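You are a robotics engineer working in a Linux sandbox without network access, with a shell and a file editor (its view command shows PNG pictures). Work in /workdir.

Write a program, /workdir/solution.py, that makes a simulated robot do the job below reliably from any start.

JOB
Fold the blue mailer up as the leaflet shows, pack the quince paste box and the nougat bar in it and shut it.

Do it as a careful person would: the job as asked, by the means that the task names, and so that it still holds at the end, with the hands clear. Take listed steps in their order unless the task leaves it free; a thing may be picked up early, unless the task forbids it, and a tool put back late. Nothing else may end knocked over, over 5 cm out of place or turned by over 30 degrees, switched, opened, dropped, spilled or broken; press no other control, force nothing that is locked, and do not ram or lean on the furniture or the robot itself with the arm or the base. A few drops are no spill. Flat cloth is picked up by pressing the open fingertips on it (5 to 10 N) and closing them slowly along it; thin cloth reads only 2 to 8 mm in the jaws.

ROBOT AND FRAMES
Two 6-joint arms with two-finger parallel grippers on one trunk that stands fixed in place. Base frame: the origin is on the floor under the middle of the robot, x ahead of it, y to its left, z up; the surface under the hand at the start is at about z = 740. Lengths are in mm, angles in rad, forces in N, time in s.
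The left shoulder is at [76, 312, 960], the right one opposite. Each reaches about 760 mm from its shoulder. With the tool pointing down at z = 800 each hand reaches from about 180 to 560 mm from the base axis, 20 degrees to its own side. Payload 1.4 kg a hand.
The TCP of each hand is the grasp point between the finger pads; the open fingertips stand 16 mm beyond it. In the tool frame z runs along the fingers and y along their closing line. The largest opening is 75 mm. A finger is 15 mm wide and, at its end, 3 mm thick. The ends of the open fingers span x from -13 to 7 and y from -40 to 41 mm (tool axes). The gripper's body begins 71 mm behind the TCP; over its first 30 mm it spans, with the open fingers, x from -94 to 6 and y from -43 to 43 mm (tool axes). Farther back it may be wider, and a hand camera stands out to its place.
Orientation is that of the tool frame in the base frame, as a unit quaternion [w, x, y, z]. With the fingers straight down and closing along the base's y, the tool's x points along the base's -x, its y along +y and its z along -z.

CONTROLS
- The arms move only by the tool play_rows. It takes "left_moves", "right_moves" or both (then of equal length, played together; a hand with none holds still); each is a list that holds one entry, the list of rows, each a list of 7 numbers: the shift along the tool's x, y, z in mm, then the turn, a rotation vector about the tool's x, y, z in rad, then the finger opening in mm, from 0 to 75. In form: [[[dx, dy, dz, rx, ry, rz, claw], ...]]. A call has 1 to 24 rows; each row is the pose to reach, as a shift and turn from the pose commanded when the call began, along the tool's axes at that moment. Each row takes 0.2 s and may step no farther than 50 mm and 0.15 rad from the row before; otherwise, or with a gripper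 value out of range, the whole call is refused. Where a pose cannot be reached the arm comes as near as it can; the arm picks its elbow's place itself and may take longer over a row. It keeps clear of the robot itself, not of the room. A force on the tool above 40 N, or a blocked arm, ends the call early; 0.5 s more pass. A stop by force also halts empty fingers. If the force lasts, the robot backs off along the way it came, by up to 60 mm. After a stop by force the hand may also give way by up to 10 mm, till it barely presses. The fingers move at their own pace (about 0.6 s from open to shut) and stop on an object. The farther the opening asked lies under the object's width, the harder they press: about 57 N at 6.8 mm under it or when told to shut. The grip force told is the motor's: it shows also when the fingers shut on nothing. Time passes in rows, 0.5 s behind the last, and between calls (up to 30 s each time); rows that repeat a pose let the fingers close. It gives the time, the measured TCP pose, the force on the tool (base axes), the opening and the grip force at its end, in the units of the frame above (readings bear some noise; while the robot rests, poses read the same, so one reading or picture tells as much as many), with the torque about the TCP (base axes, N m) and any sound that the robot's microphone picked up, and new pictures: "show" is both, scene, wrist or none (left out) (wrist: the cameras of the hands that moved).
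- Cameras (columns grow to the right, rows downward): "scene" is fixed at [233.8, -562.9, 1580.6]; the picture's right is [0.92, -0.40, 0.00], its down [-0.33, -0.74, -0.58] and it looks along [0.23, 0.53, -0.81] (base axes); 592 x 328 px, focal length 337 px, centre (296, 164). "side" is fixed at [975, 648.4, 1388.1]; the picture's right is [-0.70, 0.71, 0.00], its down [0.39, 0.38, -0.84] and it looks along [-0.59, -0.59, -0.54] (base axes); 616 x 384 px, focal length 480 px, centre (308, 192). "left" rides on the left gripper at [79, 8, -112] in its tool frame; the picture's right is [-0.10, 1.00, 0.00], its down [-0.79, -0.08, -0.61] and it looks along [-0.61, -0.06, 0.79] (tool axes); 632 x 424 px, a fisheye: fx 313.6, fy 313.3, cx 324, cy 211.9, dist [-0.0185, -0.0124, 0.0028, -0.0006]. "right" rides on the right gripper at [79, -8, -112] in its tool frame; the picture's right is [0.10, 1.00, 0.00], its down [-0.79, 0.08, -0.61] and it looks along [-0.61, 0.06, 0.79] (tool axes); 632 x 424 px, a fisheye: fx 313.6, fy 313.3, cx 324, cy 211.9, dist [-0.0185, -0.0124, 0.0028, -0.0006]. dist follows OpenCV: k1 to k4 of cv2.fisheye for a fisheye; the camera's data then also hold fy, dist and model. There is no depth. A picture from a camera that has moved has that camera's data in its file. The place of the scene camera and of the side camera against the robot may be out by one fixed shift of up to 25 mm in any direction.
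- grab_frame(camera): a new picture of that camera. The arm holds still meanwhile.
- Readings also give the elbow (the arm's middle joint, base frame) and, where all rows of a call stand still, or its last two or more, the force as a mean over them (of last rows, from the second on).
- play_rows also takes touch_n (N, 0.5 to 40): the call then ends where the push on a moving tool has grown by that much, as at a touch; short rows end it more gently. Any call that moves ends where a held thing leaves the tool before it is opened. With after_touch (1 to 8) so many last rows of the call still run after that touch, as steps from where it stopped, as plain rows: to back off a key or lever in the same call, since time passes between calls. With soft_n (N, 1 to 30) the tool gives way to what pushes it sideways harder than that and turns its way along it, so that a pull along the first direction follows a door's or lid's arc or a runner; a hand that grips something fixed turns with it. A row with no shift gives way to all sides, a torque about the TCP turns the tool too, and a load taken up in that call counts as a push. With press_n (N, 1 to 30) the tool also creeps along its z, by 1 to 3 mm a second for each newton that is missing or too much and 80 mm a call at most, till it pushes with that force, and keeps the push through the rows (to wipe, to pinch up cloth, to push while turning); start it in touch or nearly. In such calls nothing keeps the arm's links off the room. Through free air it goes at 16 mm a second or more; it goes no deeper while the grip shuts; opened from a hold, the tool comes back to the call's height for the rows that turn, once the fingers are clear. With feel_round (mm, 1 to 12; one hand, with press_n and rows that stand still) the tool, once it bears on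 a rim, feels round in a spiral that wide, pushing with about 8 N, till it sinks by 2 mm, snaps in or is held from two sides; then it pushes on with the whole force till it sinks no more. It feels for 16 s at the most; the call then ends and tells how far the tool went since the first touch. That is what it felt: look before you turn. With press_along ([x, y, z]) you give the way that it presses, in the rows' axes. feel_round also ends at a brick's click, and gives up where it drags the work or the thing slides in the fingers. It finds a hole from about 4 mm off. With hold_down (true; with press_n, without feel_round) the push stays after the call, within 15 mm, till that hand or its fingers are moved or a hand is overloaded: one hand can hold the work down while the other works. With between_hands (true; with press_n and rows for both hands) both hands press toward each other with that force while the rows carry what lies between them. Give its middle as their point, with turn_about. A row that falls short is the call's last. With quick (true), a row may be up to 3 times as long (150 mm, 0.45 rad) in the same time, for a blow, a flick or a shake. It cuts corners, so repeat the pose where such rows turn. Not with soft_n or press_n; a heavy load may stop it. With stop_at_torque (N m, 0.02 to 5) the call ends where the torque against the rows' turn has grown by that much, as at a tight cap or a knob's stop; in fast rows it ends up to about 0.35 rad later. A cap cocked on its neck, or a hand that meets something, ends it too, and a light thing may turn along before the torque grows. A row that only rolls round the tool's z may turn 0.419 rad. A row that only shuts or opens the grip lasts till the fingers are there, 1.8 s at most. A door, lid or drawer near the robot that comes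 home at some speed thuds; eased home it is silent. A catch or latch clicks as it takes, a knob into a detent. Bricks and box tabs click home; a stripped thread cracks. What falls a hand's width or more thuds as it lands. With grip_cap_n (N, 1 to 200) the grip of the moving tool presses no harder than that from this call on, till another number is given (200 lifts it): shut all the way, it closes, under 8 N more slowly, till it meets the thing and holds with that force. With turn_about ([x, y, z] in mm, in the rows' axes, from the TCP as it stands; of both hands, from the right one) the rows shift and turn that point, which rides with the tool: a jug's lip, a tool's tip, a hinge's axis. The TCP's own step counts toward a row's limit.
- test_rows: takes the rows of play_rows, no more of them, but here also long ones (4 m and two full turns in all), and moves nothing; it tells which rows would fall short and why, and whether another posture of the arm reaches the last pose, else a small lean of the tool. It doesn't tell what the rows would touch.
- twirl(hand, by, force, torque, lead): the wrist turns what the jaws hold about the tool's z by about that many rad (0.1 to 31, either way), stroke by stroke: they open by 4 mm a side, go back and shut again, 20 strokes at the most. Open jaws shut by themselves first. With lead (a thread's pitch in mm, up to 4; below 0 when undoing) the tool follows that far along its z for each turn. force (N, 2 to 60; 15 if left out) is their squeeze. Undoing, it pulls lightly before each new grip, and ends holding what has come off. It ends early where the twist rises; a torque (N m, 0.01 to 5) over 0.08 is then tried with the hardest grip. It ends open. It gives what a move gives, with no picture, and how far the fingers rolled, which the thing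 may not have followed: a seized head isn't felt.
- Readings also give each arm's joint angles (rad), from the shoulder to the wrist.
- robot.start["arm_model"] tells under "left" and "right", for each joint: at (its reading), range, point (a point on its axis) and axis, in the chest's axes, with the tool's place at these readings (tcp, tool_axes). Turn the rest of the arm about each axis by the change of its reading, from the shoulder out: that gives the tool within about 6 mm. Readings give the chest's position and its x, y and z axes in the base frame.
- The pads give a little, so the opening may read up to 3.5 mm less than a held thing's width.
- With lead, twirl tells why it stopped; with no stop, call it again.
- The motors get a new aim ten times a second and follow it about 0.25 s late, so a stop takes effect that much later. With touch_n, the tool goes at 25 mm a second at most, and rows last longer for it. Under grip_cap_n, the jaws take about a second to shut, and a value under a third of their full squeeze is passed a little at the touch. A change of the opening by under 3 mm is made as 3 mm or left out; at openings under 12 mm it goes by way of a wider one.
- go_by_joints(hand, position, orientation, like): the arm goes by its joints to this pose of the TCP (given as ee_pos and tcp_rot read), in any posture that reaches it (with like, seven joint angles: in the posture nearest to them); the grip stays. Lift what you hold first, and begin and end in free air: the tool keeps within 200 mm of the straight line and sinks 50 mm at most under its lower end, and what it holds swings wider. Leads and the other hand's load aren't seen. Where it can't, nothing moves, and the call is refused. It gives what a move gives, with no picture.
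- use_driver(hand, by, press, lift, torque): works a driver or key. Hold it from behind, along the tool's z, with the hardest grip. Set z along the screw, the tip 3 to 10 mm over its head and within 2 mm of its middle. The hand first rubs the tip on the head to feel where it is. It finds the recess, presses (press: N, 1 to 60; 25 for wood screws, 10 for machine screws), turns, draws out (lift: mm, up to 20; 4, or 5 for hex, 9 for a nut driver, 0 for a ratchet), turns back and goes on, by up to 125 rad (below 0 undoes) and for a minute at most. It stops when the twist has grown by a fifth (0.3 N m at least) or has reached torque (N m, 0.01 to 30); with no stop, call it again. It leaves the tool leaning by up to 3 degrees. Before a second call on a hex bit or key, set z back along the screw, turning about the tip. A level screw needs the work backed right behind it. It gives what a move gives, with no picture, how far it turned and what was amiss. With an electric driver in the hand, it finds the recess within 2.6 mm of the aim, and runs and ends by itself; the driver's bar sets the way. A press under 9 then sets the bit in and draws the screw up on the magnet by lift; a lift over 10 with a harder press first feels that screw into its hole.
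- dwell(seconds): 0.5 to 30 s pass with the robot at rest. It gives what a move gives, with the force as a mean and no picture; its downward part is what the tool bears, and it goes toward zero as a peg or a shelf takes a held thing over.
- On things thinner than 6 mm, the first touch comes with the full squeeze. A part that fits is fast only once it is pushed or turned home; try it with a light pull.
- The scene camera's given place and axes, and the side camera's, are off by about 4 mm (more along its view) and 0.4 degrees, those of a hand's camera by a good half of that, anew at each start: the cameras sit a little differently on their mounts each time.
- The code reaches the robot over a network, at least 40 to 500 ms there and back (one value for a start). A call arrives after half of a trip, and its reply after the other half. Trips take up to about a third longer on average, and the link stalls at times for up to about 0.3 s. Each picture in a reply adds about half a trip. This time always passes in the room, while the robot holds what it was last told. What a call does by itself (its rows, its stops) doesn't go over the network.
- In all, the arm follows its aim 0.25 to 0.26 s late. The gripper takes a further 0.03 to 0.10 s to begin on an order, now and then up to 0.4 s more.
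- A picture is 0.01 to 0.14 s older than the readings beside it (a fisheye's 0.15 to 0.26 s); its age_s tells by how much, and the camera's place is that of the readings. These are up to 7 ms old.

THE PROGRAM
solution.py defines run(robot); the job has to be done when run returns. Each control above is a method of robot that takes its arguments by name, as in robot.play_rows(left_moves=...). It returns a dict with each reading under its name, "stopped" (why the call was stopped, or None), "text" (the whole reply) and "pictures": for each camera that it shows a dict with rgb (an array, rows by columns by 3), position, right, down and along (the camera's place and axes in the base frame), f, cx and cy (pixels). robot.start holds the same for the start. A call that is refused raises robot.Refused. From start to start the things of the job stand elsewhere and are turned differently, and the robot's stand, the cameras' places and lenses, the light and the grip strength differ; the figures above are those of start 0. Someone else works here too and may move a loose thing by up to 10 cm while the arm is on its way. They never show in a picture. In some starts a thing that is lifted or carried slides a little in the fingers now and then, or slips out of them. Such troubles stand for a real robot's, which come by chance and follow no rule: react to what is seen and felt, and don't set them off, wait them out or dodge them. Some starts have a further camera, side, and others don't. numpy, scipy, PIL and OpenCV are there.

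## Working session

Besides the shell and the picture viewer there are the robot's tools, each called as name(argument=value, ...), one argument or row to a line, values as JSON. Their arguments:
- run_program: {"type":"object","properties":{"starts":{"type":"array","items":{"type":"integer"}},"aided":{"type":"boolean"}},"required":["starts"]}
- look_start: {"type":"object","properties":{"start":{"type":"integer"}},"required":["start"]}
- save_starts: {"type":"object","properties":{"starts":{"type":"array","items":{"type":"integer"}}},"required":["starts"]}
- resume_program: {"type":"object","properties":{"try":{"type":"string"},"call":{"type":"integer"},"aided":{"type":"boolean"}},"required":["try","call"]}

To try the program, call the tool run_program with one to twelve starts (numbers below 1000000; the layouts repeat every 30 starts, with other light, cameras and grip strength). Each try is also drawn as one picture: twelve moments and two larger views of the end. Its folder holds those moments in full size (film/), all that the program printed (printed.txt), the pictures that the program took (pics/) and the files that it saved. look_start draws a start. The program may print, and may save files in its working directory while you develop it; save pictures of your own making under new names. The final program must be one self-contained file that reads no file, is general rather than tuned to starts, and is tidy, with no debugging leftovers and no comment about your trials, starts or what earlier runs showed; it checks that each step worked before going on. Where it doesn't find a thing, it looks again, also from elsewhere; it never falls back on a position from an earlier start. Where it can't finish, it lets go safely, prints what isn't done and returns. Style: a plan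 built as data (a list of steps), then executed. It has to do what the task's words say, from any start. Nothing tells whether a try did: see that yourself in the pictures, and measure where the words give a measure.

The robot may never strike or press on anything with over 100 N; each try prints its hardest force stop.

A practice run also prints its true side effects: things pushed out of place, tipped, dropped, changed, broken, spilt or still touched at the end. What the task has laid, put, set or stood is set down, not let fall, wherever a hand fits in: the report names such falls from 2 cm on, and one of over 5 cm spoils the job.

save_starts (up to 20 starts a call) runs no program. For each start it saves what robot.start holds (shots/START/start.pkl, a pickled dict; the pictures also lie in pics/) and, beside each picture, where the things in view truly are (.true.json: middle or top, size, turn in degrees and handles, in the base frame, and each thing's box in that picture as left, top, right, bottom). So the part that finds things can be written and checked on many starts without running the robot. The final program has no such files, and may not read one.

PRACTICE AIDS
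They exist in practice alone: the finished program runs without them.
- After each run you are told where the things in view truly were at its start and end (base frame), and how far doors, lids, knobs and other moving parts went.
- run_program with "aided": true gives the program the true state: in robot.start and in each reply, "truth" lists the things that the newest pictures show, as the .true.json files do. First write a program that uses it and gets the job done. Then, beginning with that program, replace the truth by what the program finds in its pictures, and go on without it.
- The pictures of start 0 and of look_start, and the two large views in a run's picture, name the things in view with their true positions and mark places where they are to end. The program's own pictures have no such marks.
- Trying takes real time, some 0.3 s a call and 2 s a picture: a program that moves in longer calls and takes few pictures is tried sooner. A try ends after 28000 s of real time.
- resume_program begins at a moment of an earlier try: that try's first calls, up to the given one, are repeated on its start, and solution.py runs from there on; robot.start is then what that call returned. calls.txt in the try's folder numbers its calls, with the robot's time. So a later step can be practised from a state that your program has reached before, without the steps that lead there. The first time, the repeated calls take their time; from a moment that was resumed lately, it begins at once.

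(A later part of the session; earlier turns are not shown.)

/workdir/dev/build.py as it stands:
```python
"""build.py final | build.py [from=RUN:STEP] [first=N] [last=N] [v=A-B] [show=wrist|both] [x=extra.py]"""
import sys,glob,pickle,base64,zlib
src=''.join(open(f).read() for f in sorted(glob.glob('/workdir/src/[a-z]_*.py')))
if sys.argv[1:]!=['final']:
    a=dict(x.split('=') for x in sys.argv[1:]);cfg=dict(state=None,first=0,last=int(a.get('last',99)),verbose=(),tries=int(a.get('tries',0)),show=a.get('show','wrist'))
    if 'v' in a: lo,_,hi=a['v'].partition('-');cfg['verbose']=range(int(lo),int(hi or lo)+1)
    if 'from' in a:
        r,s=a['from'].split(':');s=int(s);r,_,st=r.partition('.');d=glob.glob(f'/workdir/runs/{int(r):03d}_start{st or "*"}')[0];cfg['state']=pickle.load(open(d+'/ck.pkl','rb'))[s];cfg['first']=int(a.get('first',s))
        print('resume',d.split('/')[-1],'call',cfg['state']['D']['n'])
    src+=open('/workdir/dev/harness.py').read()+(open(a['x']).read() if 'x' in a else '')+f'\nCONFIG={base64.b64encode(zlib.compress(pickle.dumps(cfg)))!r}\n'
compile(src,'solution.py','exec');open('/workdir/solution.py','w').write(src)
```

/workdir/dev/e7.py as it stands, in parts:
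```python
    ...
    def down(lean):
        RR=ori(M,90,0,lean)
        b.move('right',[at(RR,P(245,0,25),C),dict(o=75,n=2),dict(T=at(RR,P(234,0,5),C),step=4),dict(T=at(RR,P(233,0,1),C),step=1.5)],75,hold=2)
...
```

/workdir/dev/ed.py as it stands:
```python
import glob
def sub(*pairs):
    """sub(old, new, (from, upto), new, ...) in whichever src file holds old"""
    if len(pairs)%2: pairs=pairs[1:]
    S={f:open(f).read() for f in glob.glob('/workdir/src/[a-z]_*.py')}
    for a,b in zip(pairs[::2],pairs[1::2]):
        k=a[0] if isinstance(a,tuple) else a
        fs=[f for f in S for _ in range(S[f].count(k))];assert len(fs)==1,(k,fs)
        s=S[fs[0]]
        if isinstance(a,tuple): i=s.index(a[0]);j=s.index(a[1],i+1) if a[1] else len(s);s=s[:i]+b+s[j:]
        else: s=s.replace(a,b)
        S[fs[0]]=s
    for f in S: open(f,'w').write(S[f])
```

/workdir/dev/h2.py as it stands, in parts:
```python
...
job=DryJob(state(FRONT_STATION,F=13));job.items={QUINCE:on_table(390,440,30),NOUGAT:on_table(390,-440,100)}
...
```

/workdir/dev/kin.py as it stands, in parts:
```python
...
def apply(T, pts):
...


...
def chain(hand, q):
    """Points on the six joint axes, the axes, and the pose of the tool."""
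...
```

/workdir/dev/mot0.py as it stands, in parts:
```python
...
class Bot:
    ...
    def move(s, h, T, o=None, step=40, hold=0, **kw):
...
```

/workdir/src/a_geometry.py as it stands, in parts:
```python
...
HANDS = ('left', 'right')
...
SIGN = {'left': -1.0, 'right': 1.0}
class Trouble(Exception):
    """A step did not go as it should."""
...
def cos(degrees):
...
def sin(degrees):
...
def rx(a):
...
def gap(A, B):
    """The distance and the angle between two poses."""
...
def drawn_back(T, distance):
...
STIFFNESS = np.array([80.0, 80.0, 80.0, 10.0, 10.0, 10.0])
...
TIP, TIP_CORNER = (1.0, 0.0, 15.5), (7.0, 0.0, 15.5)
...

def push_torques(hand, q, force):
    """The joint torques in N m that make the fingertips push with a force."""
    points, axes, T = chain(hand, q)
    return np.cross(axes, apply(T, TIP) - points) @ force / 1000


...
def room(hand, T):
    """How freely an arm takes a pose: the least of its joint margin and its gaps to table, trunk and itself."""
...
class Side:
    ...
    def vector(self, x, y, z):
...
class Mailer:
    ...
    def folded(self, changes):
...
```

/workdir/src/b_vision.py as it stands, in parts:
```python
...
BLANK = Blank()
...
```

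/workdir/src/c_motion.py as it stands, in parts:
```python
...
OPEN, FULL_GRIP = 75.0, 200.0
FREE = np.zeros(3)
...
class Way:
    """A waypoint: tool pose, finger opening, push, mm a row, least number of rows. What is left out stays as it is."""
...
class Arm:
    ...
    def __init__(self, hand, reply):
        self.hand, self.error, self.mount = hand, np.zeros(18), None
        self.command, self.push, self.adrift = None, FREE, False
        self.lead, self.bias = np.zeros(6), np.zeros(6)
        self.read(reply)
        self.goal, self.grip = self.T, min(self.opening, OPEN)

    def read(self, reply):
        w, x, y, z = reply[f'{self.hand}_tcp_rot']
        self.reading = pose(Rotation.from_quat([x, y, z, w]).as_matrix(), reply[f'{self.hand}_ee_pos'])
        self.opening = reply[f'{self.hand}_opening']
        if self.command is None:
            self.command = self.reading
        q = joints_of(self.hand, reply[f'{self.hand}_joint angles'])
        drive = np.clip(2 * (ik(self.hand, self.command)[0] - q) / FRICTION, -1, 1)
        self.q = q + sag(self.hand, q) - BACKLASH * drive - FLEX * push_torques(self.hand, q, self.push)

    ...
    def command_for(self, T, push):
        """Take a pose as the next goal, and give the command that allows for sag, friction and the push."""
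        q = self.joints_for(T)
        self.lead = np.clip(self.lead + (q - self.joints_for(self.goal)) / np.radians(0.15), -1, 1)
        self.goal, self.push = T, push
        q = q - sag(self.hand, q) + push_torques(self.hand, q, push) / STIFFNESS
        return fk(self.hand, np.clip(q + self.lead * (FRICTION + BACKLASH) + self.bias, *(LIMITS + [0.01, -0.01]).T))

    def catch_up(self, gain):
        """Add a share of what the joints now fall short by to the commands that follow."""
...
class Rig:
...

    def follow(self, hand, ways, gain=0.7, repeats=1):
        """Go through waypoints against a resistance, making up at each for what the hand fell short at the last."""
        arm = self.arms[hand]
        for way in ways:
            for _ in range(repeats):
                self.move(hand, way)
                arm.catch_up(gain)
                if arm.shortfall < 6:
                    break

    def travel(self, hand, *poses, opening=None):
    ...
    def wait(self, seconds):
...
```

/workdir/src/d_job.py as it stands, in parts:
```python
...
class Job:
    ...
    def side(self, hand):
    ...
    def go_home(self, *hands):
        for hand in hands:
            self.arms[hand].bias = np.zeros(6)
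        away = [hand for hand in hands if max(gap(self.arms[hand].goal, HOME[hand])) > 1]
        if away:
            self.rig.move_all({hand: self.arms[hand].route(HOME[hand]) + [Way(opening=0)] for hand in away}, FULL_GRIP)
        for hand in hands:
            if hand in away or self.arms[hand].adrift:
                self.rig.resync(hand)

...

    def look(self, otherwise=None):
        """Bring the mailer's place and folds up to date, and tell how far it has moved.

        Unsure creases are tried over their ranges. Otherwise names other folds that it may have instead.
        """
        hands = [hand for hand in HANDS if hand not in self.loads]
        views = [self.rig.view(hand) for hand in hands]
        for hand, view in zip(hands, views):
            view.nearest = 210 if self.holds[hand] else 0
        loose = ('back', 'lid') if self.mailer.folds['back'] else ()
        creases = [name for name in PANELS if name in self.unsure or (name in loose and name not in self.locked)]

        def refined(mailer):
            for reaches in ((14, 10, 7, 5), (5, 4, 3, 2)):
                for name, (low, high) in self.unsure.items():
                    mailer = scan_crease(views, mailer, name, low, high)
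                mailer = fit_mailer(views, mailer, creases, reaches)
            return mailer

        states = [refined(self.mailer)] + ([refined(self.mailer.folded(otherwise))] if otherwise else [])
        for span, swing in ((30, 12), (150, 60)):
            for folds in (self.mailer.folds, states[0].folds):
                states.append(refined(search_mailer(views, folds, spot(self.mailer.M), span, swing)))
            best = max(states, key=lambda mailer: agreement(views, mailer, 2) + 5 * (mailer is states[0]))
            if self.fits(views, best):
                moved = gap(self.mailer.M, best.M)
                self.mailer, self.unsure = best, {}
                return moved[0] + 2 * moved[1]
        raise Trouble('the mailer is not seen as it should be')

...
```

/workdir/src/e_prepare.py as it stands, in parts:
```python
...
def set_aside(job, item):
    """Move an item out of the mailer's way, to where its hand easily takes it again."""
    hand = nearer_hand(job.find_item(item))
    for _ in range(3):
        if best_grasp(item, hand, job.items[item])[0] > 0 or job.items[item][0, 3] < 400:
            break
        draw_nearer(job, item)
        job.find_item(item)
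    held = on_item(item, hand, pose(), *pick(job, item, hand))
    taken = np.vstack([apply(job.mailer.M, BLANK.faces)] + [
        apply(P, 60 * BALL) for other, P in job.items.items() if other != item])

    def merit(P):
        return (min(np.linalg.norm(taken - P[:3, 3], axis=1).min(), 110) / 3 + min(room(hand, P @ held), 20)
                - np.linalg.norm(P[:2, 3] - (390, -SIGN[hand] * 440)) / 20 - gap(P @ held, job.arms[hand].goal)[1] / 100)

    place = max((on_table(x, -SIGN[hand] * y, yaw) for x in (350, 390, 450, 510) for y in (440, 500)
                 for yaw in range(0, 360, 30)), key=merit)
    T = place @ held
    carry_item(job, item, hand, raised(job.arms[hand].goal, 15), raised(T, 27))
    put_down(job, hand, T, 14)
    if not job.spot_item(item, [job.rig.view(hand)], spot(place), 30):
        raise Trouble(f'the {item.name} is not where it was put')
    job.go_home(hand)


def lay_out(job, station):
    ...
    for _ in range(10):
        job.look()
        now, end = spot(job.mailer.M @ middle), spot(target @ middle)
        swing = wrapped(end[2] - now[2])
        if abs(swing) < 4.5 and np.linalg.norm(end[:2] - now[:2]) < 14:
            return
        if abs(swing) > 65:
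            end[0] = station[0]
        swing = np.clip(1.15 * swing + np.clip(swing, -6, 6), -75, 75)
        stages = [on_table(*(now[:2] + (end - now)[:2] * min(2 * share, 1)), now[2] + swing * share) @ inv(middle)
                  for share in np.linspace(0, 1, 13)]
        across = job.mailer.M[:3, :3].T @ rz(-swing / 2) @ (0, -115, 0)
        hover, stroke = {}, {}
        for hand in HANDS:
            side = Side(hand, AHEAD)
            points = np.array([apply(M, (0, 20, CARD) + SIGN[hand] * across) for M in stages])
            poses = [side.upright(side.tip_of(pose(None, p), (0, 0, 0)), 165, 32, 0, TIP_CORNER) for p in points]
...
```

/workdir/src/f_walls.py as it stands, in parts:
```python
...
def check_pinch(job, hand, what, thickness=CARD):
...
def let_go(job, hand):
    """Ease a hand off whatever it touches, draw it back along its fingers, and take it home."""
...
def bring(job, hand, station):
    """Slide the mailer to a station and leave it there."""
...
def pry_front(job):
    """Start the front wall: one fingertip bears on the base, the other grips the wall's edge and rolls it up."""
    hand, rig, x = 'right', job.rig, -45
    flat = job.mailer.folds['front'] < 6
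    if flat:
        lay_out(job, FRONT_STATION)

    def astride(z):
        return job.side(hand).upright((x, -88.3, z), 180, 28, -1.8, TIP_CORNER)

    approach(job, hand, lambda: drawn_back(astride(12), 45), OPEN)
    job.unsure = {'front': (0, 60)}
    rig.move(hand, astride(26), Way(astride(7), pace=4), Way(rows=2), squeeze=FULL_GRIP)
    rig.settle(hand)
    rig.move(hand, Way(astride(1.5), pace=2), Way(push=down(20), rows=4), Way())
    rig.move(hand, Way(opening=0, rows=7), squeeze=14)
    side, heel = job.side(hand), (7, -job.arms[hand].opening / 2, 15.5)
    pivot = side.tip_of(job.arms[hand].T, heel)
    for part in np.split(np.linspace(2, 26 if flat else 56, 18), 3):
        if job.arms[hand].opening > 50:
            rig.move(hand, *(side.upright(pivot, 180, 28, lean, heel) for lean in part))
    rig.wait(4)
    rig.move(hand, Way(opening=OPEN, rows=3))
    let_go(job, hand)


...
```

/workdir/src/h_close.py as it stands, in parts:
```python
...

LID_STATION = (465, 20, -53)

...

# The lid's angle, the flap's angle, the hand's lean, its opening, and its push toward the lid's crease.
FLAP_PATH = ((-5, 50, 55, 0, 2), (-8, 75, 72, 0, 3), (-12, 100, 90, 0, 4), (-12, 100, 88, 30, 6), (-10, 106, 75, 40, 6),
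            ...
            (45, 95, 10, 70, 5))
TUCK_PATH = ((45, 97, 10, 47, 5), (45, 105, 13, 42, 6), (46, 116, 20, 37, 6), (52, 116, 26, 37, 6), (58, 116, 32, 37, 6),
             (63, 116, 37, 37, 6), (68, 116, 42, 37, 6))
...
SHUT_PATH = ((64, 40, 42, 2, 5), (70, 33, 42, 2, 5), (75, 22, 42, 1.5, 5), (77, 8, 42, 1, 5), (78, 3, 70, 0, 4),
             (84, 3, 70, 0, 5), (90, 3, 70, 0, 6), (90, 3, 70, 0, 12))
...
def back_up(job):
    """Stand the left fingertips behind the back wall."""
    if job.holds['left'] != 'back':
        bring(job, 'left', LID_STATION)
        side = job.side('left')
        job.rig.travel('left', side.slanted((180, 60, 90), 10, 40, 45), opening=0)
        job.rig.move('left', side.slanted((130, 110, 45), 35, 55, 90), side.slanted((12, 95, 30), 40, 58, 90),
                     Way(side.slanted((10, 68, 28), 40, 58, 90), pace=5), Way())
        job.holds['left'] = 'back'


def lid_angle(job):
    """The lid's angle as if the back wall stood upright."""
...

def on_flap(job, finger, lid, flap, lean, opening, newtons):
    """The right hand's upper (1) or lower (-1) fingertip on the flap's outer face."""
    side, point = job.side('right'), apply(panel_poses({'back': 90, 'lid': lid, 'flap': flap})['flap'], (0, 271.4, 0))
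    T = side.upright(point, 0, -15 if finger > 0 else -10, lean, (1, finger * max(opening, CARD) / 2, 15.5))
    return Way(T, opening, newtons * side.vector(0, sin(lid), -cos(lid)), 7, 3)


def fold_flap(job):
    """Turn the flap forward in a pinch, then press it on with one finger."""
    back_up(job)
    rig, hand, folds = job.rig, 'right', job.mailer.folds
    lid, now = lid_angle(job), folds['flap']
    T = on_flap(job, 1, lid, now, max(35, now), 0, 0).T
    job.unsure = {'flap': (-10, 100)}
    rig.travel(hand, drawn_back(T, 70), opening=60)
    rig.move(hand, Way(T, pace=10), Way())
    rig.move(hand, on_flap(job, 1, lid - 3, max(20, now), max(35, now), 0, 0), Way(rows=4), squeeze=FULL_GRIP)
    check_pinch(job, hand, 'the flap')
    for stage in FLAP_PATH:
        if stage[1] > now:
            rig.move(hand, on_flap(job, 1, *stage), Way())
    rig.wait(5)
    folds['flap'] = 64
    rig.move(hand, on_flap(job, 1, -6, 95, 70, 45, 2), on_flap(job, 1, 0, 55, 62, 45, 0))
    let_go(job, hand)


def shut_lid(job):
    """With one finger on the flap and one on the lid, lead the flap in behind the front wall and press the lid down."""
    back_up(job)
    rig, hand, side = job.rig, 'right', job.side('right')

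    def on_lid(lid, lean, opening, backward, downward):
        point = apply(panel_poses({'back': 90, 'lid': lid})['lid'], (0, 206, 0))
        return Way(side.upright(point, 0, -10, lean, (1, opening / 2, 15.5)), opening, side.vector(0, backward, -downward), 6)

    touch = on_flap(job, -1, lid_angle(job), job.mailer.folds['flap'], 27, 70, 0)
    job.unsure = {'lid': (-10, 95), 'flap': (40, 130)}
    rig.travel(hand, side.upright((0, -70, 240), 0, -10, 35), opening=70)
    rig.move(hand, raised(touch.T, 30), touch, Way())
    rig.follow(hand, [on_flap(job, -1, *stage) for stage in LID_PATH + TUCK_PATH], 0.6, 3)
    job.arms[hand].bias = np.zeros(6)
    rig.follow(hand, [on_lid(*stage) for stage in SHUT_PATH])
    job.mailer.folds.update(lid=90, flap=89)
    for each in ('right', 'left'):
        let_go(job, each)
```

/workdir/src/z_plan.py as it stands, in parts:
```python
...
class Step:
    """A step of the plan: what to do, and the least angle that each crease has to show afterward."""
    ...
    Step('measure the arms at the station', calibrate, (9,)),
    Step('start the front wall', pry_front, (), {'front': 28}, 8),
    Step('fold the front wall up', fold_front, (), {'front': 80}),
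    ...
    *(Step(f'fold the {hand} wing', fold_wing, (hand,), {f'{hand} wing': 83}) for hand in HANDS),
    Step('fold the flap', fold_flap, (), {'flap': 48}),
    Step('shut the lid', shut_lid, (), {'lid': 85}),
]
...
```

```bash
cd /workdir/dev; cp -r ../src ../src_061; cat > p2.py <<'E'
from ed import sub
sub('''def push_torques(hand, q, force):
    """The joint torques in N m that make the fingertips push with a force."""
    points, axes, T = chain(hand, q)
    return np.cross(axes, apply(T, TIP) - points) @ force / 1000''',
'''def push_torques(hand, q, force, contact):
    """The joint torques in N m that make a point of the tool push with a force."""
    points, axes, T = chain(hand, q)
    return np.cross(axes, apply(T, contact) - points) @ force / 1000''',
'self.command, self.push, self.adrift = None, FREE, False','self.command, self.push, self.contact, self.adrift = None, FREE, TIP, False',
'push_torques(self.hand, q, self.push)','push_torques(self.hand, q, self.push, self.contact)',
'push_torques(self.hand, q, push) / STIFFNESS','push_torques(self.hand, q, push, self.contact) / STIFFNESS',
'''        for hand in hands:
            self.arms[hand].bias = np.zeros(6)
''','''        for hand in hands:
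            self.arms[hand].bias, self.arms[hand].contact = np.zeros(6), TIP
''',
'''    rig.move(hand, Way(astride(1.5), pace=2), Way(push=down(20), rows=4), Way())''',
'''    job.arms[hand].contact = (7, -18, 15.5)
    rig.move(hand, Way(astride(1.5), pace=2), Way(push=down(20), rows=4), Way())''',
"{'front': 28}, 8)","{'front': 28}, 12)",
'swing = np.clip(1.15 * swing + np.clip(swing, -6, 6), -75, 75)','swing = np.clip(1.2 * swing + np.clip(swing, -1, 1), -75, 75)',
('    taken = np.vstack([apply(job.mailer.M, BLANK.faces)]','    place = max(('),
'''    blank = apply(job.mailer.M, BLANK.faces)

    def merit(P):
        clear = min([np.linalg.norm(blank - P[:3, 3], axis=1).min()] + [gap(P, other)[0] - 50 for other in job.items.values()])
        return (min(clear, 110) / 2 + min(room(hand, P @ held), 20)
                - np.linalg.norm(P[:2, 3] - (390, -SIGN[hand] * 440)) / 20 - gap(P @ held, job.arms[hand].goal)[1] / 100)

''',
('    def look(self, otherwise=None):','        hands = [hand for hand in HANDS if hand not in self.loads]'),
'''    def look(self):
        """Bring the mailer's place and folds up to date, trying unsure creases over their ranges. Tells how far it moved."""
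''',
"states = [refined(self.mailer)] + ([refined(self.mailer.folded(otherwise))] if otherwise else [])","states = [refined(self.mailer)]",
'def follow(self, hand, ways, gain=0.7, repeats=1):','def follow(self, hand, ways, gain=0.7, repeats=1, limit=np.inf):',
'''                arm.catch_up(gain)
                if arm.shortfall < 6:''','''                if arm.shortfall > limit:
                    raise Trouble('the hand is held up')
                arm.catch_up(gain)
                if arm.shortfall < 6:''',
'LID_STATION = (465, 20, -53)','LID_STATION = (458, 22, -47)',
("# The lid's angle, the flap's angle, the hand's lean, its opening, and its push toward the lid's crease.",'TUCK_PATH = '),
'''# The lid's angle, the flap's angle, the hand's lean, its opening, and its push toward the lid's crease and forward.
FLAP_PATH = ((-5, 50, 55, 0, 2), (-8, 75, 72, 0, 3), (-12, 100, 90, 0, 4))
BEND_PATH = ((0, 75, 77, 0, 6), (8, 64, 73, 0, 7, 1), (16, 58, 74, 0, 7, 2), (25, 55, 79, 0, 7, 2), (34, 52, 84, 0, 6, 1))
LID_PATH = ((20, 62, 22, 70, 2), (25, 74, 19, 70, 3), (31, 84, 16, 70, 4), (38, 91, 13, 70, 5), (45, 95, 10, 70, 5))
''',
'''        bring(job, 'left', LID_STATION)
''','''        if lid_angle(job) < 10:
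            bring(job, 'left', LID_STATION)
''',
'def on_flap(job, finger, lid, flap, lean, opening, newtons):','def on_flap(job, finger, lid, flap, lean, opening, inward=0.0, forward=0.0):',
'return Way(T, opening, newtons * side.vector(0, sin(lid), -cos(lid)), 7, 3)','return Way(T, opening, side.vector(*rx(lid) @ (0, -forward, -inward)), 7, 3)',
('def fold_flap(job):','def shut_lid(job):'),
'''def fold_flap(job):
    """Turn the flap forward in a pinch, then draw the lid forward by it till its crease gives."""
    back_up(job)
    rig, hand, folds = job.rig, 'right', job.mailer.folds
    lid, now = lid_angle(job), folds['flap']
    T = on_flap(job, 1, lid, now, np.clip(lid + now, 35, 80), 0).T
    job.unsure = {'lid': (-10, 40), 'flap': (-10, 100)}
    rig.travel(hand, drawn_back(T, 70), opening=60)
    rig.move(hand, Way(T, pace=10), Way())
    rig.move(hand, on_flap(job, 1, lid - 3, max(20, now), np.clip(lid + now, 35, 80), 0), Way(rows=4), squeeze=FULL_GRIP)
    check_pinch(job, hand, 'the flap')
    for stage in FLAP_PATH:
        if stage[1] > now:
            rig.move(hand, on_flap(job, 1, *stage), Way())
    rig.wait(8)
    folds.update(lid=15, flap=54)
    rig.follow(hand, [on_flap(job, 1, *stage) for stage in BEND_PATH], 0.5, limit=30)
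    job.arms[hand].bias = np.zeros(6)
    rig.move(hand, on_flap(job, 1, 20, 54, 74, 0), on_flap(job, 1, 17, 54, 71, 50))
    let_go(job, hand)


''',
"touch = on_flap(job, -1, lid_angle(job), job.mailer.folds['flap'], 27, 70, 0)","now = lid_angle(job)\n    touch = on_flap(job, -1, now, job.mailer.folds['flap'], np.interp(now, (8, 45), (27, 10)), 70)",
"rig.follow(hand, [on_flap(job, -1, *stage) for stage in LID_PATH + TUCK_PATH], 0.6, 3)","rig.follow(hand, [on_flap(job, -1, *stage) for stage in LID_PATH + TUCK_PATH if stage[0] >= min(now, 45)], 0.6, 3, 25)",
"rig.follow(hand, [on_lid(*stage) for stage in SHUT_PATH])","rig.follow(hand, [on_lid(*stage) for stage in SHUT_PATH], limit=25)",
"Step('fold the flap', fold_flap, (), {'flap': 48})","Step('fold the flap and bend the lid forward', fold_flap, (), {'flap': 44, 'lid': 10})",
"Step('shut the lid', shut_lid, (), {'lid': 85})","Step('shut the lid', shut_lid, (), {'lid': 85}, 4)")
E
python3 p2.py; python3 h2.py 19 20 | sed -n '/== 19/,$p'
```

```text
== 19
270 let_go:25   l:F/tip-31@0 l:lI/fin11@0 of3
271 let_go:27   l:F/tip11@0 l:lI/fin11@3 of9
275 back_up:85   l:B/tip1@17 of18
278 fold_flap:111   r:T/tip-24@0 of7
279 fold_flap:115   r:T/tip-28@3 of5
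280 fold_flap:115   r:T/tip-27@0 r:L/tip10@3 of5
281 fold_flap:115   r:L/tip-5@3 r:T/tip-10@1 r:rW/fin2@3 of5
282 fold_flap:118   r:L/fin-2@0 r:T/fin-28@1 r:rW/fin9@0 of4
283 fold_flap:118   r:T/tip-28@2 of3
284 fold_flap:118   r:T/tip-28@0 of3
285 fold_flap:118   r:T/fin1@0 of4
287 fold_flap:120   r:T/tip-17@7 of8
288 let_go:25   r:T/tip-17@0 of3
289 let_go:27   r:T/tip-17@0 of9
== 20
293 shut_lid:137   r:T/tip-22@8 of10
294 shut_lid:138   r:T/tip-16@0 of3
295 shut_lid:138   r:T/fin5@0 of3
296 shut_lid:138   r:L/tip-8@2 r:T/fin-0@2 of3
297 shut_lid:138   r:L/tip-14@0 r:T/fin-13@2 of3
298 shut_lid:138   r:L/fin-6@1 r:T/fin-21@2 r:rW/fin7@2 of3
299 shut_lid:138   r:L/fin11@0 r:T/fin-28@0 r:rW/fin11@0 of3
300 shut_lid:138   r:T/fin-28@0 of3
301 shut_lid:138   r:T/fin-25@0 of3
302 shut_lid:138   r:T/fin-13@0 of3
303 shut_lid:138   r:T/body2@0 of3
305 shut_lid:138   r:F/tip10@2 of3
306 shut_lid:140   r:F/tip9@0 of3
307 shut_lid:140   r:F/tip7@1 of2
308 shut_lid:140   r:F/tip8@0 r:rW/fin9@2 of3
309 shut_lid:140   r:F/tip11@0 r:T/body-6@2 r:rW/fin-0@2 of3
310 shut_lid:140   r:T/body-3@0 r:rW/fin-11@0 of3
311 shut_lid:140   r:T/body1@0 r:rW/fin-5@0 of2
312 shut_lid:140   r:T/w48@1 r:rW/fin-4@0 of2
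313 shut_lid:140   r:T/w48@2 r:rW/fin-2@0 of3
314 let_go:25   r:L/tip-33@0 of6
315 let_go:27   r:L/tip-33@0 of9
318 let_go:25   l:B/tip1@0 of3
319 let_go:27   l:B/tip1@0 of9
```

```bash
cd /workdir/dev; python3 build.py v=19-20 show=none
```

```text
(no output)
```

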